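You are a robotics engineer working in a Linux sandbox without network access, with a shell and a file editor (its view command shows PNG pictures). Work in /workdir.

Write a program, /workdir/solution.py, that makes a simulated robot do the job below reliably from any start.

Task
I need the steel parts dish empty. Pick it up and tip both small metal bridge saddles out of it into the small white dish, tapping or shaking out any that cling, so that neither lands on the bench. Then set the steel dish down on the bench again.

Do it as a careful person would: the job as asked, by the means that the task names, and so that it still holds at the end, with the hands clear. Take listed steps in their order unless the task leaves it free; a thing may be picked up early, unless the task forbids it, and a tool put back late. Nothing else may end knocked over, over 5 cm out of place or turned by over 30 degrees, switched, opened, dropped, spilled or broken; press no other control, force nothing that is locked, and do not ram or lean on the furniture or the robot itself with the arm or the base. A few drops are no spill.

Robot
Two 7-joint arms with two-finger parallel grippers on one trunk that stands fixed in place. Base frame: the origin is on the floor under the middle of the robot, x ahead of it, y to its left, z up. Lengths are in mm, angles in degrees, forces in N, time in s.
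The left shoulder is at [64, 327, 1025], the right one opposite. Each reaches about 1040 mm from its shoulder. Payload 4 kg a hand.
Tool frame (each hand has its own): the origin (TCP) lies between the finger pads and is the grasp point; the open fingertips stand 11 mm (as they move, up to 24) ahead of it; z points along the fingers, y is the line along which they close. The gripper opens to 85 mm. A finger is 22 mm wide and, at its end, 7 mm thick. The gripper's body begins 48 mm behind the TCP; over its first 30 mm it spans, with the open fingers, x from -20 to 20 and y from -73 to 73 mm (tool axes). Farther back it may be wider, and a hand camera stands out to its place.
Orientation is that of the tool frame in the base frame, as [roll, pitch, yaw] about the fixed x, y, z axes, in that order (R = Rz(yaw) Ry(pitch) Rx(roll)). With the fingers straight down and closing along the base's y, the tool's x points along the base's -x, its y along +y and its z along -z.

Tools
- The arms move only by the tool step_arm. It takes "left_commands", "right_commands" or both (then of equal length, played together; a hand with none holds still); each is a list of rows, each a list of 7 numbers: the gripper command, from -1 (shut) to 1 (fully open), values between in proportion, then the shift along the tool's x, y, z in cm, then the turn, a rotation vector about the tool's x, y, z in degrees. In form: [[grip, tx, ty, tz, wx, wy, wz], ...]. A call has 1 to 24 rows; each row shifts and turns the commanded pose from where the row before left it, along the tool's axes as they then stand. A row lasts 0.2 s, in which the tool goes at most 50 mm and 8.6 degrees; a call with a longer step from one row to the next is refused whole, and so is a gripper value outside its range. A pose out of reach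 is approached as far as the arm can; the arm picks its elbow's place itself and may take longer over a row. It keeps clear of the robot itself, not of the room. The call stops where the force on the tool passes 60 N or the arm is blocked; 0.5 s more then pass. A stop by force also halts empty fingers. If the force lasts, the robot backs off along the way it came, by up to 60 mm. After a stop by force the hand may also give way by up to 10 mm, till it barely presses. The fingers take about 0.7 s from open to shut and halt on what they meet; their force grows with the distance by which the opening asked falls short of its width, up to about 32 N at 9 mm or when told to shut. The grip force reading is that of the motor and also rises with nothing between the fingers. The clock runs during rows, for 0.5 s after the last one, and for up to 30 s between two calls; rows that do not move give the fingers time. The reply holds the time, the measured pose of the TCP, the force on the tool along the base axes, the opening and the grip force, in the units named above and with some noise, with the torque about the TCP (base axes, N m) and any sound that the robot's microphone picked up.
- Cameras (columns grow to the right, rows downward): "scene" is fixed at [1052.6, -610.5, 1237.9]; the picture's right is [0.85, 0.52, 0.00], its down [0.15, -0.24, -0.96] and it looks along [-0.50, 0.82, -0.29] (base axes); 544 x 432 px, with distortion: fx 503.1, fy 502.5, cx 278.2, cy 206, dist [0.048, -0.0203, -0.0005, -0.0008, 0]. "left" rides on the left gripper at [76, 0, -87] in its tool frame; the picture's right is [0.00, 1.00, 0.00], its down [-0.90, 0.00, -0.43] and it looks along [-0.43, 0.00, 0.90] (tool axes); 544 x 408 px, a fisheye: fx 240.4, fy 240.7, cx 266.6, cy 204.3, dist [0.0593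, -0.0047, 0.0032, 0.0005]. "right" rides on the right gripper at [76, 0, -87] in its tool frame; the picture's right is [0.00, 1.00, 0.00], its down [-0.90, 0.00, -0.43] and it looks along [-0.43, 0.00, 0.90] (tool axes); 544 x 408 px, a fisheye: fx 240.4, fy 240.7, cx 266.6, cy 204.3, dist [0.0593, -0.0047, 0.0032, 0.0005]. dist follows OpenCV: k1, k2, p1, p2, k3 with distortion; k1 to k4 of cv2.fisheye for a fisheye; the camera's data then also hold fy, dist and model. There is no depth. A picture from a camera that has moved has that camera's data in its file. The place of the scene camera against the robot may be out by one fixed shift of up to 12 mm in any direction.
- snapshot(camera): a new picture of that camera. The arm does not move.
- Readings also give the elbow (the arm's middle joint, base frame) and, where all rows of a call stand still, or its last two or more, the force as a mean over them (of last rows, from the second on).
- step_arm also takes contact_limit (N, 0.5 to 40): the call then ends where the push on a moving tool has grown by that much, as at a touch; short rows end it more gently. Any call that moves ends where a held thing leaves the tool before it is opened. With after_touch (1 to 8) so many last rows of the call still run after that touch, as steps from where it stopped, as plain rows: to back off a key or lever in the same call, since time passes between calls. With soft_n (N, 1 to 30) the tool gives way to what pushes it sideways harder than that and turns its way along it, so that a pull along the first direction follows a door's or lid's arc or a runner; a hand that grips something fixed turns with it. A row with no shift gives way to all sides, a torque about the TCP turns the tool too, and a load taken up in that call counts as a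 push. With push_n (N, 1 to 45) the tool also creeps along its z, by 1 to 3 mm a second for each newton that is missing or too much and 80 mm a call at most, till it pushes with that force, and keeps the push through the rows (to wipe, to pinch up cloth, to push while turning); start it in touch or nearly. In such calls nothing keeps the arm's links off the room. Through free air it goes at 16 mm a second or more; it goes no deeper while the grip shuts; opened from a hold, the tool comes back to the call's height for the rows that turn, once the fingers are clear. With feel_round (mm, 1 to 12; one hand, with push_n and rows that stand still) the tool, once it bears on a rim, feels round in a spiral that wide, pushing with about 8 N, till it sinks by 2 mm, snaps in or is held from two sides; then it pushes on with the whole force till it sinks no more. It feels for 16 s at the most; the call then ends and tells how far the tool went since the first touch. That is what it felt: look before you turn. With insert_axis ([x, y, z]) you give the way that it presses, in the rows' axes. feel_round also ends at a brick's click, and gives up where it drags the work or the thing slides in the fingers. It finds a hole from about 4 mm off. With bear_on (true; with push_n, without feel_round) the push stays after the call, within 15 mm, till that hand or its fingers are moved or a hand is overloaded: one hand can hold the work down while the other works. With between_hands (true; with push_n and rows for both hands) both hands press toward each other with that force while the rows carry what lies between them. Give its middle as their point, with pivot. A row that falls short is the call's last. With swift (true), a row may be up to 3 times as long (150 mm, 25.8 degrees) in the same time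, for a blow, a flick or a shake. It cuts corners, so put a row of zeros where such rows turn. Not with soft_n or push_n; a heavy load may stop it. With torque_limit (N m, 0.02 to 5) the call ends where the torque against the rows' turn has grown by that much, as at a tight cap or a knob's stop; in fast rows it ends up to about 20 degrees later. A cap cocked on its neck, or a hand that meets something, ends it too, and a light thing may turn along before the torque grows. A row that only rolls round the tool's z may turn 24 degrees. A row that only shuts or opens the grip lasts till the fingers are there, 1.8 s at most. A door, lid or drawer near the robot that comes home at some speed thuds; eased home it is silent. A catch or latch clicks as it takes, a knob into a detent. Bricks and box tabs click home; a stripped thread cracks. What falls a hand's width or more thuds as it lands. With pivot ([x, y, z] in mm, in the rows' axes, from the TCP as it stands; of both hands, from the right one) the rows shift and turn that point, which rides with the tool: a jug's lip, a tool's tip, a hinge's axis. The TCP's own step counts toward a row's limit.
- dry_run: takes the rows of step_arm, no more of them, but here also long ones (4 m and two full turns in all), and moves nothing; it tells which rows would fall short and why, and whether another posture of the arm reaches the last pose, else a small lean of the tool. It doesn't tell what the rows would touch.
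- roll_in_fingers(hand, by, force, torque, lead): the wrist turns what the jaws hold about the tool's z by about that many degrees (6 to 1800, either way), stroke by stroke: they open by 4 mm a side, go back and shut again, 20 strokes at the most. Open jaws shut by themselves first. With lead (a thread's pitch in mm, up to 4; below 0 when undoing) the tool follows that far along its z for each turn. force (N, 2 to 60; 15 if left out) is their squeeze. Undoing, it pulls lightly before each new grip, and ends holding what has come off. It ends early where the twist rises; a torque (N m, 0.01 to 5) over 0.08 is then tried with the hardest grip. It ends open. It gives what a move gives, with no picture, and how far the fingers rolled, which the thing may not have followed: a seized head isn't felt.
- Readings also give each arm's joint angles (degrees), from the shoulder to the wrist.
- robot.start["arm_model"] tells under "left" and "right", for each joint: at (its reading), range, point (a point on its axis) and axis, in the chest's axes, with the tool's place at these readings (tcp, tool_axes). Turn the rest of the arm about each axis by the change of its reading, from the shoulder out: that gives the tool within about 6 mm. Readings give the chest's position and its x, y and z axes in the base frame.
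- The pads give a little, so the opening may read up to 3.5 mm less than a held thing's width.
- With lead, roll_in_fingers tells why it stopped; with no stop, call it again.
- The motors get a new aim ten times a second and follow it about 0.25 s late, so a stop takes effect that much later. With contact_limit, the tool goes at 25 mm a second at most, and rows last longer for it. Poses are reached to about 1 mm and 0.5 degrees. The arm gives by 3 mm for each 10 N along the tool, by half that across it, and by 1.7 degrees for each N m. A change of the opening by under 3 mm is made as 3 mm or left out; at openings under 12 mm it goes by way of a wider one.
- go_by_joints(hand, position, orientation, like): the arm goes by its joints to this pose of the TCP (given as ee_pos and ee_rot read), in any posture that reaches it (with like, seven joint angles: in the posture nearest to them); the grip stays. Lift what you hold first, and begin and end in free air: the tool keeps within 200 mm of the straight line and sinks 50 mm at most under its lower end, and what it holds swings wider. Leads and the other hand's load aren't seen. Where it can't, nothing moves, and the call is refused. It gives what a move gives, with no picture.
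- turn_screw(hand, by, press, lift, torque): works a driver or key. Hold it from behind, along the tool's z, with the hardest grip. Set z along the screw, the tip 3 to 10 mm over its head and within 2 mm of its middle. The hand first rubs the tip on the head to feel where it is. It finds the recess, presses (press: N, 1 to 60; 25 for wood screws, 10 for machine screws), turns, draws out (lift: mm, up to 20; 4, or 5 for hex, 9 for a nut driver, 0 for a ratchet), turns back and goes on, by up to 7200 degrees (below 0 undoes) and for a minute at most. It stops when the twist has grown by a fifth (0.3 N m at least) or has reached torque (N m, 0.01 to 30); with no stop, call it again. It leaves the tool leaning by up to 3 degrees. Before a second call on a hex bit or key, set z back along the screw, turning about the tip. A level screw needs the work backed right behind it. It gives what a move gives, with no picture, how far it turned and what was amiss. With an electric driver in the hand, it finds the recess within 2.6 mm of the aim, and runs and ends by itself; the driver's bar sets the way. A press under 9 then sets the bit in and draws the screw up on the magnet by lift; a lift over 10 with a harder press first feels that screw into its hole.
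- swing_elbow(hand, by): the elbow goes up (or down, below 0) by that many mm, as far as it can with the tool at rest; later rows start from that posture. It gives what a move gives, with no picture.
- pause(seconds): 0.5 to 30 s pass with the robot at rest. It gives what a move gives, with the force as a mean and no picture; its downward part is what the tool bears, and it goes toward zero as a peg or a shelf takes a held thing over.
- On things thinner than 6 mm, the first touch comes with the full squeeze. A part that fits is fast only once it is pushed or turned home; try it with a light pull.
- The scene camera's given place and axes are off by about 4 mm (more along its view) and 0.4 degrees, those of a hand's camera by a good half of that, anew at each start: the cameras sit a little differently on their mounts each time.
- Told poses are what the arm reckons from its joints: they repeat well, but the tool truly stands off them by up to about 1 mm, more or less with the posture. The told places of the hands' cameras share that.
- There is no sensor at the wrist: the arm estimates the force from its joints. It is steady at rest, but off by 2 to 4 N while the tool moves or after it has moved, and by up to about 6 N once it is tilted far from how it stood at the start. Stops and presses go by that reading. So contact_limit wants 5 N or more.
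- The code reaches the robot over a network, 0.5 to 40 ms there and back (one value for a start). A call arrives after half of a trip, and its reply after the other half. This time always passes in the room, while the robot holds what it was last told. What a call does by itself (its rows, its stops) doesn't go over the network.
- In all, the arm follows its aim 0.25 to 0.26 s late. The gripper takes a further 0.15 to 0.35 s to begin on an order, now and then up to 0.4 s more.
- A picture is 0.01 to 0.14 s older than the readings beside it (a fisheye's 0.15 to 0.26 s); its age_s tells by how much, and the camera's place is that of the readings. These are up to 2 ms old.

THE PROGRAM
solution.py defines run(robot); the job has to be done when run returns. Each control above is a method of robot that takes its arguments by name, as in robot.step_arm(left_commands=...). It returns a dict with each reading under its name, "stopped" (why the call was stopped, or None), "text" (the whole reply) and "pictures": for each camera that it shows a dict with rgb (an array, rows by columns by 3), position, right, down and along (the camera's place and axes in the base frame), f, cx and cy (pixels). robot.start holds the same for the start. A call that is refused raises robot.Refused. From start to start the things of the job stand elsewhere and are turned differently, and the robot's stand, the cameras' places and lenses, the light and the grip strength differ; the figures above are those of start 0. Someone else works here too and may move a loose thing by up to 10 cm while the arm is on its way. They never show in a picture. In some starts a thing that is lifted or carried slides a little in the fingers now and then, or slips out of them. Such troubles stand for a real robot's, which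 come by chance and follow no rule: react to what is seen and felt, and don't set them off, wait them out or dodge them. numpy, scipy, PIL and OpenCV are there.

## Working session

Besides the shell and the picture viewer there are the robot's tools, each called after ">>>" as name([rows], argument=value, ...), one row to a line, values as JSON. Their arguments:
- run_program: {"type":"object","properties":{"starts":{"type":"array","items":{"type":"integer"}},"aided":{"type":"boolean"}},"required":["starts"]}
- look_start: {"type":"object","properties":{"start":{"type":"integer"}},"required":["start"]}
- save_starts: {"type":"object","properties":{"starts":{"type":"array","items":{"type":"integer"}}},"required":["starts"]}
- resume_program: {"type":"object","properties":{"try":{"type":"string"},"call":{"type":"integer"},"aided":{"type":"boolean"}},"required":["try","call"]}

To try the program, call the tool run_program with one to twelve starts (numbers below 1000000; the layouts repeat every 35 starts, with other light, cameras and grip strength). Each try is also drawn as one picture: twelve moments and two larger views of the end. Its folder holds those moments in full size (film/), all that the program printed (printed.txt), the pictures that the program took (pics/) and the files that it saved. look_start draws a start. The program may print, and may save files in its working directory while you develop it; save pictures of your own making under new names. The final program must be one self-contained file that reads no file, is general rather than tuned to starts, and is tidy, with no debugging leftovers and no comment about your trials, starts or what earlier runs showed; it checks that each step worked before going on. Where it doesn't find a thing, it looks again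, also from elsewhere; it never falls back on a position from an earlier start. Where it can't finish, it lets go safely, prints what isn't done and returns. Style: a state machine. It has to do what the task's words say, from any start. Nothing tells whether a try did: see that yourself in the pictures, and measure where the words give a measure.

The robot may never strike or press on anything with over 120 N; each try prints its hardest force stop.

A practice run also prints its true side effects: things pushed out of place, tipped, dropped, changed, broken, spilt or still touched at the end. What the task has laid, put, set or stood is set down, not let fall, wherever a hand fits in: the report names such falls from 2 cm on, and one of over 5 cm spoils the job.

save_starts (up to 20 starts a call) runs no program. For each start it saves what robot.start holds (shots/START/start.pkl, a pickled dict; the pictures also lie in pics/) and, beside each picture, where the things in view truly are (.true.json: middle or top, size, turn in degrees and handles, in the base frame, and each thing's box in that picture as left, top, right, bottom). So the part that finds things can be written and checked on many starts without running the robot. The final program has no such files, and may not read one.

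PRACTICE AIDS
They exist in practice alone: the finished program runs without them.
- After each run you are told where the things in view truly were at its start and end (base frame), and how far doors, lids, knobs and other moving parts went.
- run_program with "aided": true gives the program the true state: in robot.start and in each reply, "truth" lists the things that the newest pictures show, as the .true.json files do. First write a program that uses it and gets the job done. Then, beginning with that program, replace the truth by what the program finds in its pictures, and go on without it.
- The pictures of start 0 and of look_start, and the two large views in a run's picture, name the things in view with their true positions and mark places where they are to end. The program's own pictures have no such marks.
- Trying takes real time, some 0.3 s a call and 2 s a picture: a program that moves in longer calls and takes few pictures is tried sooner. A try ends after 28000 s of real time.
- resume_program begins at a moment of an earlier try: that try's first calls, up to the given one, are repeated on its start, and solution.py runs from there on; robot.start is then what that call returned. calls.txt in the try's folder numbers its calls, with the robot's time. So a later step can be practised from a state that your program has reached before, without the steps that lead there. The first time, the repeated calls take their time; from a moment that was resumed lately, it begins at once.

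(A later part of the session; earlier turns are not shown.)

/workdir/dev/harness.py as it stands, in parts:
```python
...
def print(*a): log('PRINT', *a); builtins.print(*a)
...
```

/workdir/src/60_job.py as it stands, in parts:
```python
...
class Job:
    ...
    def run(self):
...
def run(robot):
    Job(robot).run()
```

>>> run_program(starts=[3031,3032,3033,3034,3035,3036,3037,3038,3039,3040,3041])

```text
start 3031: the program ran to its end; ended at 54 s after 42 calls; force stops 0; side effects: none; picture: runs/031_start3031/film.png
truly, at the start (base frame, mm): steel parts dish middle [800.0, -50.0, 865.0], turned -90.0 degrees; small oil dish middle [691.0, 167.0, 864.0], turned 128.0 degrees; bridge saddle middle [800.0, -65.0, 867.0], turned -90.0 degrees; bridge saddle middle [800.0, -35.0, 867.0], turned -90.0 degrees
truly, at the end (base frame, mm): steel parts dish middle [800.0, -52.0, 865.0], turned -88.0 degrees; small oil dish middle [691.0, 167.0, 864.0], turned 128.0 degrees; bridge saddle middle [685.0, 169.0, 857.0], turned 126.0 degrees; bridge saddle middle [674.0, 173.0, 861.0], turned 157.0 degrees; truss rod wrench middle [1036.0, 144.0, 858.0], turned -90.0 degrees; stained rag middle [1028.0, 296.0, 880.0], its own corners [[1011.0, 387.0, 854.0], [977.0, 216.0, 855.0], [1050.0, 207.0, 857.0], [1078.0, 356.0, 853.0]], 71% lying open
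truly, parts that move: felt polishing wheel turns from 0 (shut) to 360 (open) degrees: -0 at the start, -0 to -0 on the way, -0 at the end; low e tuning key turns from 0 (shut) to 360 (open) degrees: 0 at the start, 0 to 0 on the way, 0 at the end
Done: the steel dish stands empty; saddles are seen in the white dish and none beside it.

start 3032: the program ran to its end; ended at 55 s after 44 calls; force stops 0; side effects: none; picture: runs/031_start3032/film.png
truly, at the start (base frame, mm): steel parts dish middle [850.0, -100.0, 865.0], turned -90.0 degrees; small oil dish middle [816.0, 154.0, 864.0], turned 107.0 degrees; bridge saddle middle [850.0, -115.0, 867.0], turned -90.0 degrees; bridge saddle middle [850.0, -85.0, 867.0], turned -90.0 degrees
truly, at the end (base frame, mm): steel parts dish middle [853.0, -99.0, 865.0], turned -88.0 degrees; small oil dish middle [816.0, 154.0, 864.0], turned 107.0 degrees; bridge saddle middle [816.0, 154.0, 857.0], turned -95.0 degrees; bridge saddle middle [802.0, 167.0, 859.0], turned -28.0 degrees; stained rag middle [1078.0, 246.0, 880.0], its own corners [[1061.0, 337.0, 854.0], [1027.0, 166.0, 855.0], [1100.0, 157.0, 857.0], [1128.0, 306.0, 853.0]], 71% lying open; maple offcut middle [1088.0, 254.0, 880.0], turned -100.0 degrees; truss rod wrench middle [1086.0, 94.0, 858.0], turned -90.0 degrees; yellow duster middle [842.0, 518.0, 851.0], its own corners [[708.0, 655.0, 851.0], [704.0, 395.0, 851.0], [967.0, 387.0, 851.0], [971.0, 648.0, 851.0]], 100% lying open; neck rest middle [1150.0, 202.0, 877.0], turned -90.0 degrees; felt polishing wheel middle [1167.0, 135.0, 867.0], turned to -0.0 degrees (shut 0.0, open 360.0); low e tuning key middle [1092.0, 412.0, 884.0], turned to 0.0 degrees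 (shut 0.0, open 360.0)
truly, parts that move: low e tuning key turns from 0 (shut) to 360 (open) degrees: 0 at the start, 0 to 0 on the way, 0 at the end; felt polishing wheel turns from 0 (shut) to 360 (open) degrees: -0 at the start, -0 to -0 on the way, -0 at the end; a string tuning key turns from 0 (shut) to 360 (open) degrees: 0 at the start, 0 to 0 on the way, 0 at the end
Done: the steel dish stands empty; saddles are seen in the white dish and none beside it.

start 3033: the program ran to its end; ended at 54 s after 42 calls; force stops 0; side effects: none; picture: runs/031_start3033/film.png
truly, at the start (base frame, mm): steel parts dish middle [800.0, -100.0, 865.0], turned -90.0 degrees; small oil dish middle [829.0, 67.0, 864.0], turned -154.0 degrees; bridge saddle middle [800.0, -115.0, 867.0], turned -90.0 degrees; bridge saddle middle [800.0, -85.0, 867.0], turned -90.0 degrees
truly, at the end (base frame, mm): steel parts dish middle [800.0, -100.0, 865.0], turned -86.0 degrees; small oil dish middle [829.0, 67.0, 864.0], turned -154.0 degrees; bridge saddle middle [827.0, 80.0, 859.0], turned -122.0 degrees; bridge saddle middle [812.0, 60.0, 864.0], turned 12.0 degrees; truss rod wrench middle [1036.0, 94.0, 858.0], turned -90.0 degrees; stained rag middle [1028.0, 246.0, 880.0], its own corners [[1011.0, 337.0, 854.0], [977.0, 166.0, 855.0], [1050.0, 157.0, 857.0], [1078.0, 306.0, 853.0]], 71% lying open; grey ruled work mat middle [1085.0, -50.0, 854.0], turned -90.0 degrees; neck screw middle [1080.0, 192.0, 858.0], turned -59.0 degrees; neck rest middle [1100.0, 202.0, 877.0], turned -90.0 degrees; electric guitar middle [1102.0, 40.0, 885.0], turned -90.0 degrees; black key case middle [1173.0, 46.0, 859.0], turned -82.0 degrees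; long blue microfibre cloth middle [1190.0, 106.0, 869.0]; small oil bottle middle [1169.0, 192.0, 878.0], turned -90.0 degrees
truly, parts that move: low e tuning key turns from 0 (shut) to 360 (open) degrees: 0 at the start, 0 to 0 on the way, 0 at the end; felt polishing wheel turns from 0 (shut) to 360 (open) degrees: -0 at the start, -0 to -0 on the way, -0 at the end
Done: the steel dish stands empty; saddles are seen in the white dish and none beside it.

start 3034: the program ran to its end; ended at 56 s after 44 calls; force stops 0; side effects: none; picture: runs/031_start3034/film.png
truly, at the start (base frame, mm): steel parts dish middle [900.0, -100.0, 865.0], turned -90.0 degrees; small oil dish middle [882.0, 152.0, 864.0], turned -98.0 degrees; bridge saddle middle [900.0, -115.0, 867.0], turned -90.0 degrees; bridge saddle middle [900.0, -85.0, 867.0], turned -90.0 degrees
truly, at the end (base frame, mm): steel parts dish middle [896.0, -100.0, 865.0], turned -85.0 degrees; small oil dish middle [880.0, 152.0, 864.0], turned -97.0 degrees; bridge saddle middle [893.0, 152.0, 857.0], turned -63.0 degrees; bridge saddle middle [875.0, 140.0, 857.0], turned -77.0 degrees; stained rag middle [1128.0, 246.0, 880.0], its own corners [[1111.0, 337.0, 854.0], [1077.0, 166.0, 855.0], [1150.0, 157.0, 857.0], [1178.0, 306.0, 853.0]], 71% lying open; truss rod wrench middle [1136.0, 94.0, 858.0], turned -90.0 degrees; maple offcut middle [1138.0, 254.0, 880.0], turned -100.0 degrees; neck rest middle [1200.0, 202.0, 877.0], turned -90.0 degrees; yellow duster middle [892.0, 518.0, 851.0], its own corners [[758.0, 655.0, 851.0], [754.0, 395.0, 851.0], [1017.0, 387.0, 851.0], [1021.0, 648.0, 851.0]], 100% lying open; felt polishing wheel middle [1217.0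, 135.0, 867.0], turned to -0.0 degrees (shut 0.0, open 360.0); low e tuning key middle [1142.0, 412.0, 884.0], turned to 0.0 degrees (shut 0.0, open 360.0); grey ruled work mat middle [1185.0, -50.0, 854.0], turned -90.0 degrees
truly, parts that move: felt polishing wheel turns from 0 (shut) to 360 (open) degrees: -0 at the start, -0 to -0 on the way, -0 at the end; low e tuning key turns from 0 (shut) to 360 (open) degrees: 0 at the start, 0 to 0 on the way, 0 at the end; a string tuning key turns from 0 (shut) to 360 (open) degrees: 0 at the start, 0 to 0 on the way, 0 at the end
Done: the steel dish stands empty; saddles are seen in the white dish and none beside it.

start 3035: the program ran to its end; ended at 51 s after 38 calls; force stops 0; side effects: none; picture: runs/031_start3035/film.png
truly, at the start (base frame, mm): steel parts dish middle [850.0, -150.0, 865.0], turned -90.0 degrees; small oil dish middle [840.0, -9.0, 864.0], turned -75.0 degrees; bridge saddle middle [850.0, -165.0, 867.0], turned -90.0 degrees; bridge saddle middle [850.0, -135.0, 867.0], turned -90.0 degrees
truly, at the end (base frame, mm): steel parts dish middle [848.0, -150.0, 865.0], turned -87.0 degrees; small oil dish middle [840.0, -9.0, 864.0], turned -75.0 degrees; bridge saddle middle [833.0, -22.0, 857.0], turned -110.0 degrees; bridge saddle middle [827.0, 0.0, 857.0], turned -29.0 degrees; truss rod wrench middle [1086.0, 44.0, 858.0], turned -90.0 degrees; grey ruled work mat middle [1135.0, -100.0, 854.0], turned -90.0 degrees; stained rag middle [1078.0, 196.0, 880.0], its own corners [[1061.0, 287.0, 854.0], [1027.0, 116.0, 855.0], [1100.0, 107.0, 857.0], [1128.0, 256.0, 853.0]], 71% lying open; felt polishing wheel middle [1167.0, 85.0, 867.0],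 turned to -0.0 degrees (shut 0.0, open 360.0); neck rest middle [1150.0, 152.0, 877.0], turned -90.0 degrees; electric guitar middle [1152.0, -10.0, 885.0], turned -90.0 degrees
truly, parts that move: felt polishing wheel turns from 0 (shut) to 360 (open) degrees: -0 at the start, -0 to -0 on the way, -0 at the end
Done: the steel dish stands empty; saddles are seen in the white dish and none beside it.

start 3036: the program ran to its end; ended at 57 s after 43 calls; force stops 0; side effects: none; picture: runs/031_start3036/film.png
truly, at the start (base frame, mm): steel parts dish middle [900.0, -100.0, 865.0], turned -90.0 degrees; small oil dish middle [936.0, 145.0, 864.0], turned -67.0 degrees; bridge saddle middle [900.0, -115.0, 867.0], turned -90.0 degrees; bridge saddle middle [900.0, -85.0, 867.0], turned -90.0 degrees
truly, at the end (base frame, mm): steel parts dish middle [893.0, -98.0, 865.0], turned -83.0 degrees; small oil dish middle [936.0, 145.0, 864.0], turned -67.0 degrees; bridge saddle middle [925.0, 152.0, 857.0], turned 174.0 degrees; bridge saddle middle [942.0, 142.0, 857.0], turned 27.0 degrees; stained rag middle [1128.0, 246.0, 880.0], its own corners [[1111.0, 337.0, 854.0], [1077.0, 166.0, 855.0], [1150.0, 157.0, 857.0], [1178.0, 306.0, 853.0]], 71% lying open; truss rod wrench middle [1136.0, 94.0, 858.0], turned -90.0 degrees; maple offcut middle [1138.0, 254.0, 880.0], turned -100.0 degrees; neck rest middle [1200.0, 202.0, 877.0], turned -90.0 degrees; felt polishing wheel middle [1217.0, 135.0, 867.0], turned to -0.0 degrees (shut 0.0, open 360.0); low e tuning key middle [1142.0, 412.0, 884.0], turned to 0.0 degrees (shut 0.0, open 360.0); grey ruled work mat middle [1185.0, -50.0, 854.0], turned -90.0 degrees; black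 bench mat middle [1233.0, 284.0, 851.0], turned -90.0 degrees; yellow duster middle [892.0, 518.0, 851.0], its own corners [[758.0, 655.0, 851.0], [754.0, 395.0, 851.0], [1017.0, 387.0, 851.0], [1021.0, 648.0, 851.0]], 100% lying open; small oil bottle middle [1269.0, 192.0, 878.0], turned -90.0 degrees; a string tuning key middle [1146.0, 448.0, 884.0], turned to 0.0 degrees (shut 0.0, open 360.0); white plug adapter middle [1291.0, 235.0, 907.0], turned 115.0 degrees
truly, parts that move: felt polishing wheel turns from 0 (shut) to 360 (open) degrees: -0 at the start, -0 to -0 on the way, -0 at the end; low e tuning key turns from 0 (shut) to 360 (open) degrees: 0 at the start, 0 to 0 on the way, 0 at the end; a string tuning key turns from 0 (shut) to 360 (open) degrees: 0 at the start, 0 to 0 on the way, 0 at the end; rotary tool switch slides from 0 (shut) to 8 (open) mm: 0 at the start, 0 to 0 on the way, 0 at the end
Done: the steel dish stands empty; saddles are seen in the white dish and none beside it.

start 3037: the program ran to its end; ended at 108 s after 89 calls; force stops 0; side effects: none; picture: runs/031_start3037/film.png
truly, at the start (base frame, mm): steel parts dish middle [800.0, -100.0, 865.0], turned -90.0 degrees; small oil dish middle [736.0, 219.0, 864.0], turned 140.0 degrees; bridge saddle middle [800.0, -115.0, 867.0], turned -90.0 degrees; bridge saddle middle [800.0, -85.0, 867.0], turned -90.0 degrees
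truly, at the end (base frame, mm): steel parts dish middle [801.0, -103.0, 865.0], turned -56.0 degrees; small oil dish middle [736.0, 219.0, 864.0], turned 140.0 degrees; bridge saddle middle [943.0, 160.0, 853.0], turned -78.0 degrees; bridge saddle middle [722.0, 223.0, 857.0], turned 163.0 degrees; stained rag middle [1028.0, 246.0, 880.0], its own corners [[1011.0, 338.0, 854.0], [977.0, 166.0, 855.0], [1050.0, 157.0, 857.0], [1078.0, 306.0, 853.0]], 71% lying open; yellow duster middle [792.0, 518.0, 851.0], its own corners [[658.0, 655.0, 851.0], [654.0, 395.0, 851.0], [917.0, 388.0, 851.0], [921.0, 648.0, 851.0]], 100% lying open; truss rod wrench middle [1036.0, 94.0, 858.0], turned -90.0 degrees; neck rest middle [1100.0, 202.0, 877.0], turned -90.0 degrees; low e tuning key middle [1042.0, 412.0, 884.0], turned to 0.0 degrees (shut 0.0, open 360.0)
truly, parts that move: low e tuning key turns from 0 (shut) to 360 (open) degrees: 0 at the start, 0 to 0 on the way, 0 at the end; felt polishing wheel turns from 0 (shut) to 360 (open) degrees: -0 at the start, -0 to -0 on the way, -0 at the end; a string tuning key turns from 0 (shut) to 360 (open) degrees: 0 at the start, 0 to 0 on the way, 0 at the end; d string tuning key turns from 0 (shut) to 360 (open) degrees: 0 at the start, 0 to 0 on the way, 0 at the end
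The steel dish has slid in the fingers; setting it down for a new grip.
Trouble in TILT: stopped in row 7 (right hand): the held thing left the tool; the commanded pose is now the measured one
The steel dish fell while tipped; a saddle may have been thrown out of sight.
Done: the steel dish stands empty; saddles are seen in the white dish and none beside it.

start 3038: the program ran to its end; ended at 54 s after 42 calls; force stops 0; side effects: none; picture: runs/031_start3038/film.png
truly, at the start (base frame, mm): steel parts dish middle [850.0, -150.0, 865.0], turned -90.0 degrees; small oil dish middle [857.0, 94.0, 864.0], turned -164.0 degrees; bridge saddle middle [850.0, -165.0, 867.0], turned -90.0 degrees; bridge saddle middle [850.0, -135.0, 867.0], turned -90.0 degrees
truly, at the end (base frame, mm): steel parts dish middle [848.0, -153.0, 865.0], turned -90.0 degrees; small oil dish middle [856.0, 94.0, 864.0], turned -164.0 degrees; bridge saddle middle [868.0, 91.0, 857.0], turned 47.0 degrees; bridge saddle middle [854.0, 97.0, 859.0], turned 170.0 degrees; truss rod wrench middle [1086.0, 44.0, 858.0], turned -90.0 degrees; stained rag middle [1078.0, 196.0, 880.0], its own corners [[1061.0, 287.0, 854.0], [1027.0, 116.0, 855.0], [1100.0, 107.0, 857.0], [1128.0, 256.0, 853.0]], 71% lying open; neck rest middle [1150.0, 152.0, 877.0], turned -90.0 degrees; felt polishing wheel middle [1167.0, 85.0, 867.0], turned to -0.0 degrees (shut 0.0, open 360.0); grey ruled work mat middle [1135.0, -100.0, 854.0], turned -90.0 degrees; low e tuning key middle [1092.0, 362.0, 884.0], turned to 0.0 degrees (shut 0.0, open 360.0); small oil bottle middle [1219.0, 142.0, 878.0], turned -90.0 degrees; black bench mat middle [1183.0, 234.0, 851.0],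 turned -90.0 degrees; yellow duster middle [842.0, 468.0, 851.0], its own corners [[708.0, 605.0, 851.0], [704.0, 345.0, 851.0], [967.0, 337.0, 851.0], [971.0, 598.0, 851.0]], 100% lying open; black key case middle [1223.0, -4.0, 859.0], turned -82.0 degrees
truly, parts that move: felt polishing wheel turns from 0 (shut) to 360 (open) degrees: -0 at the start, -0 to -0 on the way, -0 at the end; low e tuning key turns from 0 (shut) to 360 (open) degrees: 0 at the start, 0 to 0 on the way, 0 at the end; a string tuning key turns from 0 (shut) to 360 (open) degrees: 0 at the start, 0 to 0 on the way, 0 at the end
Done: the steel dish stands empty; saddles are seen in the white dish and none beside it.

start 3039: the program ran to its end; ended at 75 s after 63 calls; force stops 0; side effects: none; picture: runs/031_start3039/film.png
truly, at the start (base frame, mm): steel parts dish middle [850.0, -150.0, 865.0], turned -90.0 degrees; small oil dish middle [735.0, -124.0, 864.0], turned -86.0 degrees; bridge saddle middle [850.0, -165.0, 867.0], turned -90.0 degrees; bridge saddle middle [850.0, -135.0, 867.0], turned -90.0 degrees
truly, at the end (base frame, mm): steel parts dish middle [847.0, -153.0, 865.0], turned -68.0 degrees; small oil dish middle [734.0, -125.0, 864.0], turned -86.0 degrees; bridge saddle middle [724.0, -109.0, 864.0], turned -42.0 degrees; bridge saddle middle [743.0, -135.0, 859.0], turned -143.0 degrees
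truly, parts that move: felt polishing wheel turns from 0 (shut) to 360 (open) degrees: -0 at the start, -0 to -0 on the way, -0 at the end
Trouble in TILT: stopped in row 6 (right hand): the held thing left the tool; the commanded pose is now the measured one
The steel dish fell while tipped; a saddle may have been thrown out of sight.
Done: the steel dish stands empty; saddles are seen in the white dish and none beside it.

start 3040: the program ran to its end; ended at 60 s after 48 calls; force stops 0; side effects: none; picture: runs/031_start3040/film.png
truly, at the start (base frame, mm): steel parts dish middle [850.0, -150.0, 865.0], turned -90.0 degrees; small oil dish middle [895.0, 132.0, 864.0], turned 73.0 degrees; bridge saddle middle [850.0, -165.0, 867.0], turned -90.0 degrees; bridge saddle middle [850.0, -135.0, 867.0], turned -90.0 degrees
truly, at the end (base frame, mm): steel parts dish middle [850.0, -149.0, 865.0], turned -82.0 degrees; small oil dish middle [895.0, 132.0, 864.0], turned 73.0 degrees; bridge saddle middle [900.0, 153.0, 864.0], turned -13.0 degrees; bridge saddle middle [886.0, 138.0, 857.0], turned 128.0 degrees; stained rag middle [1078.0, 196.0, 880.0], its own corners [[1061.0, 288.0, 854.0], [1027.0, 116.0, 855.0], [1100.0, 107.0, 857.0], [1128.0, 256.0, 853.0]], 71% lying open; maple offcut middle [1088.0, 204.0, 880.0], turned -100.0 degrees; truss rod wrench middle [1086.0, 44.0, 858.0], turned -90.0 degrees; neck rest middle [1150.0, 152.0, 877.0], turned -90.0 degrees; felt polishing wheel middle [1167.0, 85.0, 867.0], turned to -0.0 degrees (shut 0.0, open 360.0); low e tuning key middle [1092.0, 362.0, 884.0], turned to 0.0 degrees (shut 0.0, open 360.0); yellow duster middle [842.0, 468.0, 851.0], its own corners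 [[708.0, 605.0, 851.0], [704.0, 345.0, 851.0], [967.0, 338.0, 851.0], [971.0, 598.0, 851.0]], 100% lying open; a string tuning key middle [1096.0, 398.0, 884.0], turned to 0.0 degrees (shut 0.0, open 360.0); black bench mat middle [1183.0, 234.0, 851.0], turned -90.0 degrees; small oil bottle middle [1219.0, 142.0, 878.0], turned -90.0 degrees; grey ruled work mat middle [1135.0, -100.0, 854.0], turned -90.0 degrees; white plug adapter middle [1241.0, 186.0, 907.0], turned 115.0 degrees
truly, parts that move: fan rotor turns from 0 (shut) to 360 (open) degrees: -0 at the start, -0 to -0 on the way, -0 at the end; fan head turns from -20 (shut) to 20 (open) degrees: 0 at the start, 0 to 0 on the way, 0 at the end; low e tuning key turns from 0 (shut) to 360 (open) degrees: 0 at the start, 0 to 0 on the way, 0 at the end; felt polishing wheel turns from 0 (shut) to 360 (open) degrees: -0 at the start, -0 to -0 on the way, -0 at the end; a string tuning key turns from 0 (shut) to 360 (open) degrees: 0 at the start, 0 to 0 on the way, 0 at the end; d string tuning key turns from 0 (shut) to 360 (open) degrees: 0 at the start, 0 to 0 on the way, 0 at the end
Done: the steel dish stands empty; saddles are seen in the white dish and none beside it.

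start 3041: the program ran to its end; ended at 52 s after 42 calls; force stops 0; side effects: none; picture: runs/031_start3041/film.png
truly, at the start (base frame, mm): steel parts dish middle [800.0, -150.0, 865.0], turned -90.0 degrees; small oil dish middle [829.0, 3.0, 864.0], turned 96.0 degrees; bridge saddle middle [800.0, -165.0, 867.0], turned -90.0 degrees; bridge saddle middle [800.0, -135.0, 867.0], turned -90.0 degrees
truly, at the end (base frame, mm): steel parts dish middle [798.0, -151.0, 865.0], turned -87.0 degrees; small oil dish middle [829.0, 3.0, 864.0], turned 96.0 degrees; bridge saddle middle [839.0, -3.0, 857.0], turned -14.0 degrees; bridge saddle middle [823.0, 0.0, 859.0], turned 45.0 degrees; truss rod wrench middle [1036.0, 44.0, 858.0], turned -90.0 degrees; grey ruled work mat middle [1085.0, -100.0, 854.0], turned -90.0 degrees; stained rag middle [1028.0, 196.0, 880.0], its own corners [[1011.0, 287.0, 854.0], [977.0, 116.0, 855.0], [1050.0, 107.0, 857.0], [1078.0, 256.0, 853.0]], 71% lying open; neck rest middle [1100.0, 152.0, 877.0], turned -90.0 degrees; electric guitar middle [1102.0, -10.0, 885.0], turned -90.0 degrees; black key case middle [1173.0, -4.0, 859.0], turned -82.0 degrees; long blue microfibre cloth middle [1190.0, 56.0, 869.0]; small oil bottle middle [1169.0, 142.0, 878.0], turned -90.0 degrees
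truly, parts that move: felt polishing wheel turns from 0 (shut) to 360 (open) degrees: -0 at the start, -0 to -0 on the way, -0 at the end; rotary tool switch slides from 0 (shut) to 8 (open) mm: 0 at the start, 0 to 0 on the way, 0 at the end; low e tuning key turns from 0 (shut) to 360 (open) degrees: 0 at the start, 0 to 0 on the way, 0 at the end
Done: the steel dish stands empty; saddles are seen in the white dish and none beside it.
```

View /workdir/runs/031_start3037/film.png

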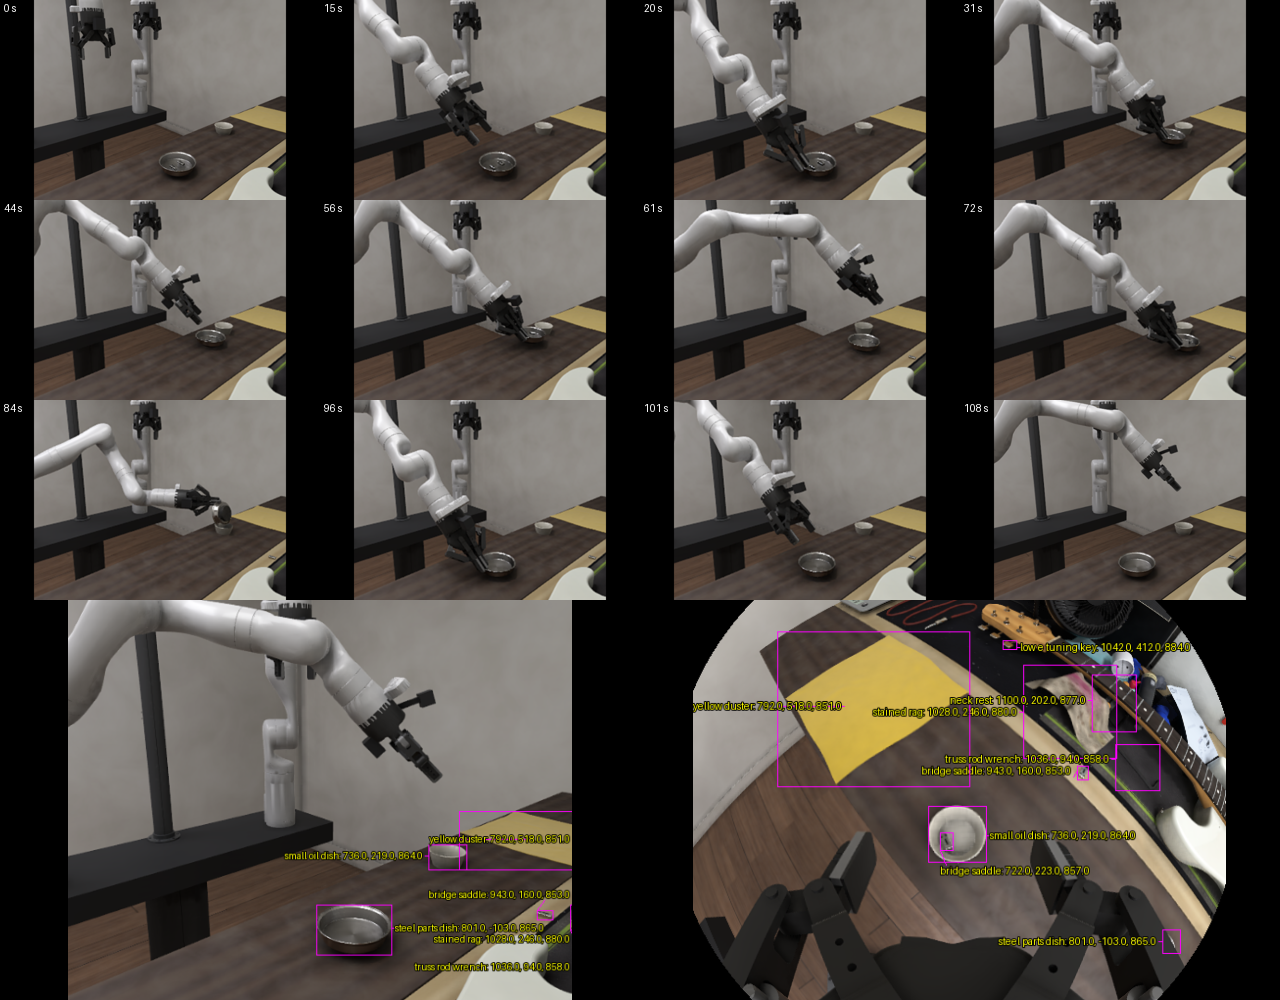

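```bash
cd /workdir && ls runs/031_start3037 runs/031_start3037/pics runs/031_start3037/film; cat runs/031_start3037/calls.txt | tr '\n' ';'; echo; grep -H "Trouble\|slid\|fell" runs/0{19,20,21,22,29,30,31}_start[23]*/printed.txt | cut -c1-170; cat dev/harness.py; cat dev/drop.py
```

```text
runs/031_start3037:
calls.txt
film
film.png
pics
printed.txt
solution.py

runs/031_start3037/film:
00_0s.png
01_15s.png
02_20s.png
03_31s.png
04_44s.png
05_56s.png
06_61s.png
07_72s.png
08_84s.png
09_96s.png
10_101s.png
11_108s.png

runs/031_start3037/pics:
000_left.json
000_left.png
000_right.json
000_right.png
000_scene.json
000_scene.png
004_right.json
004_right.png
006_right.json
006_right.png
008_right.json
008_right.png
011_right.json
011_right.png
013_right.json
013_right.png
021_right.json
021_right.png
023_right.json
023_right.png
025_right.json
025_right.png
028_right.json
028_right.png
035_right.json
035_right.png
037_right.json
037_right.png
039_right.json
039_right.png
042_right.json
042_right.png
044_right.json
044_right.png
051_right.json
051_right.png
054_right.json
054_right.png
060_right.json
060_right.png
062_right.json
062_right.png
064_right.json
064_right.png
067_right.json
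067_right.png
069_right.json
069_right.png
076_right.json
076_right.png
079_right.json
079_right.png
081_right.json
081_right.png
084_right.json
084_right.png
086_right.json
086_right.png
089_right.json
089_right.png
091_right.json
091_right.png
099_right.json
099_right.png
101_right.json
101_right.png
103_right.json
103_right.png
105_right.json
105_right.png
1 8.4 s go_by_joints;2 9.5 s step_arm;3 9.5 s snapshot;4 10.7 s step_arm;5 10.7 s snapshot;6 13.2 s step_arm;7 13.2 s snapshot;8 14.5 s step_arm;9 14.5 s snapshot;10 16.6 s step_arm;11 16.6 s snapshot;12 18.3 s step_arm;13 19.8 s step_arm;14 22.7 s step_arm;15 23.4 s step_arm;16 24.9 s step_arm;17 24.9 s snapshot;18 26.4 s step_arm;19 26.4 s snapshot;20 29.1 s step_arm;21 29.1 s snapshot;22 31.0 s step_arm;23 31.0 s snapshot;24 32.1 s step_arm;25 34.3 s step_arm;26 36.0 s step_arm;27 38.2 s step_arm;28 40.3 s step_arm;29 40.3 s snapshot;30 41.5 s step_arm;31 41.5 s snapshot;32 43.0 s step_arm;33 43.0 s snapshot;34 44.3 s step_arm;35 44.3 s snapshot;36 46.4 s step_arm;37 46.4 s snapshot;38 48.1 s step_arm;39 50.0 s step_arm;40 52.3 s step_arm;41 53.0 s step_arm;42 54.5 s step_arm;43 54.5 s snapshot;44 56.0 s step_arm;45 56.0 s snapshot;46 58.2 s step_arm;47 59.7 s step_arm;48 61.2 s step_arm;49 63.0 s step_arm;50 63.0 s snapshot;51 64.2 s step_arm;52 64.2 s snapshot;53 65.7 s step_arm;54 65.7 s snapshot;55 67.0 s step_arm;56 67.0 s snapshot;57 69.2 s step_arm;58 69.2 s snapshot;59 70.8 s step_arm;60 72.3 s step_arm;61 74.9 s step_arm;62 75.6 s step_arm;63 77.1 s step_arm;64 77.1 s snapshot;65 78.6 s step_arm;66 78.6 s snapshot;67 81.3 s step_arm;68 81.3 s snapshot;69 84.0 s step_arm;70 84.0 s snapshot;71 88.5 s step_arm;72 88.5 s snapshot;73 90.4 s step_arm;74 90.4 s snapshot;75 92.3 s step_arm;76 92.3 s snapshot;77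 93.4 s step_arm;78 96.2 s step_arm;79 97.9 s step_arm;80 99.4 s step_arm;81 101.3 s step_arm;82 101.3 s snapshot;83 102.7 s step_arm;84 102.7 s snapshot;85 105.1 s step_arm;86 105.2 s snapshot;87 106.3 s step_arm;88 106.4 s snapshot;89 107.6 s step_arm;
runs/019_start2029/printed.txt:The steel dish has slid in the fingers; setting it down for a new grip.
runs/019_start2029/printed.txt:The steel dish has slid in the fingers; setting it down for a new grip.
runs/019_start2029/printed.txt:The steel dish has slid in the fingers; setting it down for a new grip.
runs/019_start2030/printed.txt:The steel dish has slid in the fingers; setting it down for a new grip.
runs/022_start2033/printed.txt:The steel dish has slid in the fingers; setting it down for a new grip.
runs/022_start2033/printed.txt:The steel dish has slid in the fingers; setting it down for a new grip.
runs/022_start2033/printed.txt:Trouble in CARRY: stopped in row 6 (right hand): the held thing left the tool; the commanded pose is now the measured one
runs/022_start2038/printed.txt:The steel dish has slid in the fingers; setting it down for a new grip.
runs/022_start2040/printed.txt:The steel dish has slid in the fingers; setting it down for a new grip.
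runs/022_start2040/printed.txt:Trouble in TILT: stopped in row 5 (right hand): the held thing left the tool; the commanded pose is now the measured one
runs/022_start2040/printed.txt:The steel dish fell while tipped; a saddle may have been thrown out of sight.
runs/022_start2040/printed.txt:The steel dish has slid in the fingers; setting it down for a new grip.
runs/022_start2042/printed.txt:The steel dish has slid in the fingers; setting it down for a new grip.
runs/029_start3007/printed.txt:The steel dish has slid in the fingers; setting it down for a new grip.
runs/029_start3010/printed.txt:The steel dish has slid in the fingers; setting it down for a new grip.
runs/029_start3010/printed.txt:Trouble in CARRY: stopped in row 6 (left hand): the held thing left the tool; the commanded pose is now the measured one
runs/029_start3012/printed.txt:The steel dish has slid in the fingers; setting it down for a new grip.
runs/029_start3012/printed.txt:The steel dish has slid in the fingers; setting it down for a new grip.
runs/029_start3015/printed.txt:The steel dish has slid in the fingers; setting it down for a new grip.
runs/030_start3025/printed.txt:The steel dish has slid in the fingers; setting it down for a new grip.
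runs/030_start3025/printed.txt:Trouble in TILT: stopped in row 10 (left hand): the held thing left the tool; the commanded pose is now the measured one
runs/030_start3025/printed.txt:The steel dish fell while tipped; a saddle may have been thrown out of sight.
runs/030_start3025/printed.txt:Trouble in LEVEL: stopped in row 14 (left hand): the held thing left the tool; the commanded pose is now the measured one
runs/030_start3026/printed.txt:The steel dish has slid in the fingers; setting it down for a new grip.
runs/030_start3027/printed.txt:The steel dish has slid in the fingers; setting it down for a new grip.
runs/030_start3030/printed.txt:The steel dish has slid in the fingers; setting it down for a new grip.
runs/031_start3037/printed.txt:The steel dish has slid in the fingers; setting it down for a new grip.
runs/031_start3037/printed.txt:Trouble in TILT: stopped in row 7 (right hand): the held thing left the tool; the commanded pose is now the measured one
runs/031_start3037/printed.txt:The steel dish fell while tipped; a saddle may have been thrown out of sight.
runs/031_start3039/printed.txt:Trouble in TILT: stopped in row 6 (right hand): the held thing left the tool; the commanded pose is now the measured one
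runs/031_start3039/printed.txt:The steel dish fell while tipped; a saddle may have been thrown out of sight.


# ================= harness
import builtins, pickle, time, traceback
LOG = open('log.txt', 'w')
def log(*a): builtins.print(*a, file=LOG, flush=True)
def print(*a): log('PRINT', *a); builtins.print(*a)
def r1(v): return None if v is None else np.round(v, 1).tolist()
_P = Picture.__init__; PICS = []
def _pi(s, data, shift=0.0):
    _P(s, data, shift); s.n = len(PICS); s.im = cv2.resize(np.asarray(data['rgb'])[:, :, ::-1], None, fx=1, fy=1).copy(); s.data = data; s.shift = shift; PICS.append(s); s.tag = CUR[0]
Picture.__init__ = _pi; CUR = ['']
_fit, _find, _shows = fit_dish, find_rim, shows_parts
def fit_dish(p, shape, guess, spread):
    pose, s = _fit(p, shape, guess, spread)
    for rad, z, _ in shape.rings:
        for q in np.round(p.project(pose.place(circle(rad, z, 36)))).astype(int):
            if 0 <= q[0] < p.im.shape[1] and 0 <= q[1] < p.im.shape[0]: p.im[q[1], q[0]] = (0, 0, 255)
    log('   fit', p.n, shape.name[:5], r1(pose.p), 'd', r1((guess.inverse() * pose).p), 'tilt', round(pose.tilt()), 'sup', round(s, 2)); return pose, s
def find_rim(p, shape, *a):
    m, s = _find(p, shape, *a)
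    if a[1][0] > 100: log('   rim', p.n, shape.name[:5], r1(m), 'score', round(s, 2))
    return m, s
def shows_parts(p, shape, pose):
    r = _shows(p, shape, pose); log('   parts', p.n, shape.name[:5], r); return r
_sf = sight_fallen
def sight_fallen(p, w):
    global fit_dish
    keep = fit_dish; fit_dish = _fit; r = _sf(p, w); fit_dish = keep
    log('   FALLEN', p.n, r and (r1(r.place([0, 0, -14.5])), round(r.tilt())), 'true', [(t['centre'], t['tilt']) for t in TRUTH if 'steel parts' in t['name']]); return r
def wrap(name):
    f = getattr(Job, name)
    def g(s):
        CUR[0] = name; log(name.upper(), 't', max(a.reply['time_s'] for a in s.arms))
        r = f(s)
        if name in ('look', 'check', 'rescue'): log('   pinch', s.arm.name, s.pinch.side, s.pinch.lean, s.handing_over)
        if name == 'grasp': log('   bench', round(s.bench, 1), 'shift', round(s.arm.camera_shift, 1), 'w', s.first_width, s.arm.read('finger_force'), 'hold', r1((s.pinch.tool * s.hold).p))
        return r
    setattr(Job, name, g)
for st in State:
    if st is not State.DONE: wrap(st.name.lower())
_wh = Job.watch_hold
def wh(s):
    r = _wh(s); d = s.first_hold.inverse() * s.hold
    log('   hold', r1(d.p), round(d.tilt()), 'w', s.arm.read('width'), 'slide', round(s.slide(), 1)); return r
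Job.watch_hold = wh
_fo = Arm.follow
def fo(s, poses, **k):
    r = _fo(s, poses, **k)
    log('   mv', s.name[0], s.reply['time_s'], r, r1(s.pose().offset(poses[-1])), np.round(s.read('joint angles')).astype(int).tolist(), 'F', s.read('wrist_force'), (s.reply['stopped'] or '')[:90])
    for l in s.reply['text'].split('\n'):
        if not l.startswith(('left', 'right', 'time_s', 'chest', 'stopped', 'done')): log('   TEXT', l)
    return r
Arm.follow = fo
class Spy:
    def __init__(s, r): s.r = r; s.truth = None
    def __getattr__(s, n): return getattr(s.r, n)
    def snapshot(s, **k):
        r = s.r.snapshot(**k); TRUTH[:] = r.get('truth', []); return r
TRUTH = []; HOLDS = []
def T(n): return [np.array(t['centre']) for t in TRUTH if t['name'] == n]
_wh2 = Job.watch_hold
def wh2(s):
    before = s.arm.pose() * s.hold
    p, d = _wh2(s)
    if T('steel parts dish'):
        c = T('steel parts dish')[0]
        HOLDS.append(dict(n=p.n, clear=p.clear.copy(), tool=(s.arm.pose().p, s.arm.pose().R), first=(s.first_hold.p, s.first_hold.R), w=s.arm.read('width'), w0=s.first_width, c=c, grasp=s.visits[State.GRASP], tilt=[t['tilt'] for t in TRUTH if t['name'] == 'steel parts dish'][0], saddles=T('bridge saddle')))
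        log('   TRUE err', r1((d.place([0, 0, -14.5]) - c) @ d.R), 'tilt', round(d.tilt()), [t['tilt'] for t in TRUTH if t['name'] == 'steel parts dish'], 'saddles', [np.round((x - c) @ d.R).tolist() for x in T('bridge saddle') if np.linalg.norm(x - c) < 45])
    return p, d
Job.watch_hold = wh2
_ww = Job.watch_white
def ww(s, *a):
    r = _ww(s, *a)
    if T('small oil dish'): log('   TRUE white err', r, r1((s.white - T('small oil dish')[0] - 14 * UP)))
    return r
Job.watch_white = ww
_sw = Job.sight_white
def sw(s, p, d, margin):
    r = _sw(s, p, d, margin)
    if not p.fisheye: log('   SCENE white', None if r is None else r1(r - s.white), 'true moved', [r1(x - s.white) for x in T('small oil dish')])
    return r
Job.sight_white = sw
_lo = Job.locate
def lo(s, shape, *a):
    n = len(PICS); r = _lo(s, shape, *a); t = T('small oil dish' if shape is WHITE else 'steel parts dish')
    log('   LOCATED', shape.name[:5], 'views', len(PICS) - n, 'err', [r1((r[0] - x)[:2]) for x in t]); return r
Job.locate = lo
_cf = Job.confirm
def cf(s):
    r = _cf(s)
    if T('small oil dish'):
        A = s.pinch.axes(s.white, 90); log('   TRUE landed (out, side, up)', [np.round(((x - T('small oil dish')[0]) @ A)[::-1]).tolist() for x in T('bridge saddle')])
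    return r
Job.confirm = cf
def run(robot):
    j = Job(Spy(robot))
    try: j.run()
    except Exception: log(traceback.format_exc()); builtins.print('CRASH')
    for a in j.arms: a.park()
    pickle.dump(HOLDS, open('holds.pkl', 'wb'))
    log('END', dict((k.name, v) for k, v in j.visits.items()))
    for p in PICS:
        cv2.putText(p.im, f'{p.n} {p.tag}', (5, 395), 0, 0.6, (0, 255, 255), 1); cv2.imwrite(f'ov_{p.n:02d}.jpg', p.im, [1, 92])
    pickle.dump([(p.tag, p.data, p.shift, p.clear) for p in PICS], open('pictures.pkl', 'wb'))

# ---- emulated drops at a chosen tilt, by the layout
_run = run
def run(robot):
    w = [t['centre'] for t in robot.start['truth'] if t['name'] == 'small oil dish'][0]
    table = {(840, -9): 94, (736, 219): 99, (785, 181): 94, (857, 94): 104, (789, 99): 88, (829, 3): 110, (936, 145): 94, (735, -124): 104, (895, 132): 88}
    tilt = [v for k, v in table.items() if abs(k[0] - w[0]) < 3 and abs(k[1] - w[1]) < 3][0]
    done = [False]
    def drop(s):
        done[0] = True; s.arm.set_grip(-0.62); s.arm.set_grip(-0.62); s.arm.look(); s.arm.set_grip(SHUT); log('DROPPED', tilt, s.arm.read('width'))
        s.robot.snapshot(camera='scene'); log('   TRUTH', [(t['name'], t['centre'], t.get('tilt')) for t in TRUTH if 'dish' in t['name'] or 'saddle' in t['name']])
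        raise Trouble('emulated drop')
    tl, po = Job.tilt, Job.pour
    def t(s):
        if not done[0] and tilt < 60:
            s.tilted = True
            s.swing_dish([d for d in s.pinch.tilting(s.steel + CARRY_HEIGHT * UP, s.white)[1:] if d.tilt() < tilt + 2]); drop(s)
        return tl(s)
    def p(s):
        if not done[0]:
            s.move_dish([s.pinch.pouring(s.white, x) for x in (64, 70, 76, 82, 88, 94, 99, 104, 110) if x <= tilt]); drop(s)
        return po(s)
    Job.tilt, Job.pour = t, p
    Job.LIMITS[State.FIND] = 2
    _run(robot)
```

```bash
cd /workdir && ls dev src; wc -l dev/toy*.py; cat dev/toy.py | head -120; ls *.md notes* 2>/dev/null
```

```text
dev:
base.py
brief.sh
cam.py
clear.py
drop.py
e1.py
e2.py
e3.py
e4.py
e5.py
evalfind.py
evalfit.py
force.py
geo.py
harness.py
kin.py
load.py
mont.py
msnap.py
ov.py
plan.py
prof.py
show.sh
slides.py
solution_016.py
solution_019.py
solution_029.py
src_v011
src_v019
sum.sh
t1.py
t2.py
toy.py
toy2.py
toy3.py
toy4.py
x1.py
x2.py
x_common.py

src:
10_head.py
20_geom.py
30_pic.py
40_rims.py
50_arm.py
60_job.py
   81 dev/toy.py
   51 dev/toy2.py
   11 dev/toy3.py
   28 dev/toy4.py
  171 total
"""Own rough model of the pour (dimensions measured from pictures)."""
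import mujoco, numpy as np, math
from scipy.spatial.transform import Rotation as Rot
def ring(p0, p1, t, n, cls):
    (r0, z0), (r1, z1) = p0, p1           # inner surface line; thickness outward
    L = math.hypot(r1 - r0, z1 - z0); a = math.atan2(r1 - r0, z1 - z0)
    rc, zc = (r0 + r1) / 2 + t / 2 * math.cos(a), (z0 + z1) / 2 - t / 2 * math.sin(a)
    w = (max(r0, r1) + t * 0.5) * math.tan(math.pi / n); s = ''
    for k in range(n):
        ph = 2 * math.pi * k / n
        q = (Rot.from_euler('z', ph) * Rot.from_euler('y', a)).as_quat()
        s += f'<geom class="{cls}" type="box" size="{t/2e3} {w/1e3} {L/2e3}" pos="{rc*math.cos(ph)/1e3} {rc*math.sin(ph)/1e3} {zc/1e3}" quat="{q[3]} {q[0]} {q[1]} {q[2]}"/>'
    return s
def model(mu=0.3, zeta=0.15, tc=0.004, dt=0.0005, n=20):
    k = 1 / tc**2 * 4; b = 2 * zeta * math.sqrt(k)
    xml = f'''<mujoco><option timestep="{dt}" cone="elliptic" impratio="3"/>
    <default><geom friction="{mu} 0.002 0.0001" solref="{-k} {-b}" solimp="0.95 0.95 0.001"/>
    <default class="s"><geom mass="0.001"/></default><default class="w"><geom mass="0.0015"/></default></default>
    <worldbody><geom type="plane" size="1 1 .1" pos="0 0 -0.028" friction="0.6 0.002 0.0001" solref="0.005 0.6" priority="1"/>
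    <body name="steel" pos="0 0 0.3"><freejoint/>
      <geom class="s" type="cylinder" size="0.042 0.0025" pos="0 0 -0.0185" mass="0.02"/>
      <geom class="s" type="cylinder" size="0.030 0.0045" pos="0 0 -0.025" mass="0.05"/>
      {ring((41, -17), (47.5, 0), 2.5, n, 's')}</body>
    <body name="white"><freejoint/><geom class="w" type="cylinder" size="0.025 0.002" pos="0 0 -0.026" mass="0.02"/>
      {ring((23, -25), (31.5, 0), 2.5, n, 'w')}</body>
    <body pos="0.2 0 0"><freejoint/><geom type="box" size="0.005 0.010 0.003" mass="0.006"/></body>
    <body pos="0.3 0 0"><freejoint/><geom type="box" size="0.005 0.010 0.003" mass="0.006"/></body>
    </worldbody></mujoco>'''
    return mujoco.MjModel.from_xml_string(xml)
LIP = np.array([-49., 0, 0])
def path(rows, dt, lagless=False):
    """rows: (duration, tilt, short, height). Pour direction is -x. Returns per-step origin (m) and tilt."""
    rows = np.array(rows, float); t = np.cumsum(rows[:, 0]); T = np.arange(0, t[-1], dt)
    from scipy.ndimage import gaussian_filter1d as G
    v = [G(np.interp(T, t, rows[:, k]), 0.06 / dt, mode='nearest') for k in (1, 2, 3)]
    th = np.radians(v[0]); lip = np.stack([v[1], 0 * T, v[2]], 1)
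    return (lip + 49 * np.stack([np.cos(th), 0 * T, np.sin(th)], 1)) / 1e3, th
def run(m, rows, rng, phi, drop=None, trace=False, err=(1.5, 1.5, 1.0), settle=1.0):
    d = mujoco.MjData(m); dt = m.opt.timestep
    P, th = path(rows, dt); P = P + rng.normal(0, 1, 3) * err / 1e3
    yaw = Rot.from_euler('z', rng.uniform(0, 6.3))
    Q = (Rot.from_rotvec(np.outer(-th, [0, 1, 0])) * yaw); R0 = Rot.from_rotvec([0, -th[0], 0])
    quat = Q.as_quat()[:, [3, 0, 1, 2]]; V = np.gradient(P, dt, axis=0)
    W = np.outer(-np.gradient(th, dt), yaw.inv().apply([0, 1, 0]))
    qq, vv = np.hstack([P, quat]), np.hstack([V, W])
    d.qpos[10:14] = Rot.from_euler('z', rng.uniform(0, 6.3)).as_quat()[[3, 0, 1, 2]]
        Z = Rot.from_euler('z', math.radians(phi + rng.normal(0, 2)))
        d.qpos[14 + 7 * i:17 + 7 * i] = P[0] + R0.apply(Z.apply([15 * s + rng.normal(0, .5), rng.normal(0, .5), -12.95])) / 1e3
        d.qpos[17 + 7 * i:21 + 7 * i] = (R0 * Z).as_quat()[[3, 0, 1, 2]]
    mass, inert = m.body_mass[1], m.body_inertia[1].copy()
    m.dof_armature[:6] = 100
    out = []; N = len(P) if drop is None else int(drop / dt)
    for k in range(0, N, 4):
        d.qpos[:7] = qq[k]; d.qvel[:6] = vv[k]; mujoco.mj_step(m, d, 4)
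        if trace: out.append(np.r_[math.degrees(th[k]), d.qpos[14:17] * 1e3, d.qpos[21:24] * 1e3, d.qpos[7:10] * 1e3])
    if drop is None:
        for k in range(int(0.5 / dt / 4)):
            d.qpos[:7] = qq[-1]; d.qvel[:6] = 0; mujoco.mj_step(m, d, 4)
    else:
        m.dof_armature[:6] = 0; mujoco.mj_step(m, d, int(settle / dt))
    return d, np.array(out)
def pour_rows(short, height, tilts=(66, 72, 77, 81, 85, 89, 93, 97, 103, 110), ready=60):
    f = lambda t: (t, np.interp(t, *short), np.interp(t, *height))
    return [(0, 0, 70, 17), (0.4, 0, 70, 17), (1.8, *f(ready)), (0.5, *f(ready))] + [(0.2, *f(t)) for t in tilts] + [(0.2, *f(tilts[-1]))]
NOW = pour_rows(([60, 76], [22, 8]), ([60, 80], [12, 5]))
def inside(d):
    w = d.qpos[7:10]
    return [np.hypot(*(d.qpos[k:k + 2] - w[:2])) < 0.03 and d.qpos[k + 2] < 0.002 for k in (14, 21)]
if __name__ == '__main__':
    import time
    for mu in (0.25, 0.4, 0.6):
      for zeta in (0.1, 0.2):
        m = model(mu, zeta); rng = np.random.default_rng(0); t0 = time.time(); res = []; peaks = []; leave = []
        for i in range(14):
            d, tr = run(m, NOW, rng, 15, trace=True); res.append(all(inside(d)))
            for c in (1, 4):
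                z = tr[:, c + 2]; k = np.argmax((z < -12) & (tr[:, 0] > 55))
                peaks.append(z[k + 8:].max() if k else np.nan); leave.append(tr[k, 0])
        k60 = int(2.6 / .002); R = Rot.from_rotvec([0, -math.radians(60), 0])
        print(mu, zeta, 'ok', np.mean(res), 'peak', np.nanpercentile(peaks, [25, 50, 75, 100]).round(), 'leave', np.percentile(leave, [10, 50, 90]).round(), 'at60', tr[k60, 1:7].round(), round((time.time() - t0) / 14, 2), 's')
```

```bash
cd /workdir && python3 - <<'E'
import cv2, numpy as np, glob
def row(run, names):
    ims=[]
    for n in names:
        f=glob.glob(f'runs/{run}/pics/{n:03d}_*.png')[0]
        im=cv2.imread(f)[:408,:544]; cv2.putText(im,f'{run[-4:]} {n}',(5,400),0,0.7,(0,255,255),2); ims.append(cv2.resize(im,None,fx=0.78,fy=0.78,interpolation=cv2.INTER_AREA))
    return np.hstack(ims)
for r in ('030_start3025','031_start3039'): print(r, sorted(x[-13:] for x in glob.glob(f'runs/{r}/pics/*.png')))
cv2.imwrite('dev/v.png', row('031_start3037',[54,60,67]))
E
```

```text
030_start3025 ['/000_left.png', '/004_left.png', '/006_left.png', '/008_left.png', '/011_left.png', '/013_left.png', '/015_left.png', '/023_left.png', '/025_left.png', '/028_left.png', '/030_left.png', '/033_left.png', '/042_left.png', '/044_left.png', '/046_left.png', '/048_left.png', '/051_left.png', '/058_left.png', '/060_left.png', '/067_left.png', '/069_left.png', '/071_left.png', '/073_left.png', '/076_left.png', '/083_left.png', '/085_left.png', '/088_left.png', '/090_left.png', '/096_left.png', '/099_left.png', '/101_left.png', '/108_left.png', '/110_left.png', '/112_left.png', '/115_left.png', '/122_left.png', '/124_left.png', '/126_left.png', '/129_left.png', '000_right.png', '000_scene.png', '026_scene.png']
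031_start3039 ['/000_left.png', '000_right.png', '000_scene.png', '004_right.png', '006_right.png', '008_right.png', '011_right.png', '013_right.png', '021_right.png', '023_right.png', '024_scene.png', '030_right.png', '032_right.png', '034_right.png', '036_right.png', '039_right.png', '046_right.png', '048_right.png', '049_scene.png', '051_right.png', '054_right.png', '056_right.png', '059_right.png', '066_right.png', '068_right.png', '070_right.png', '073_right.png']
```

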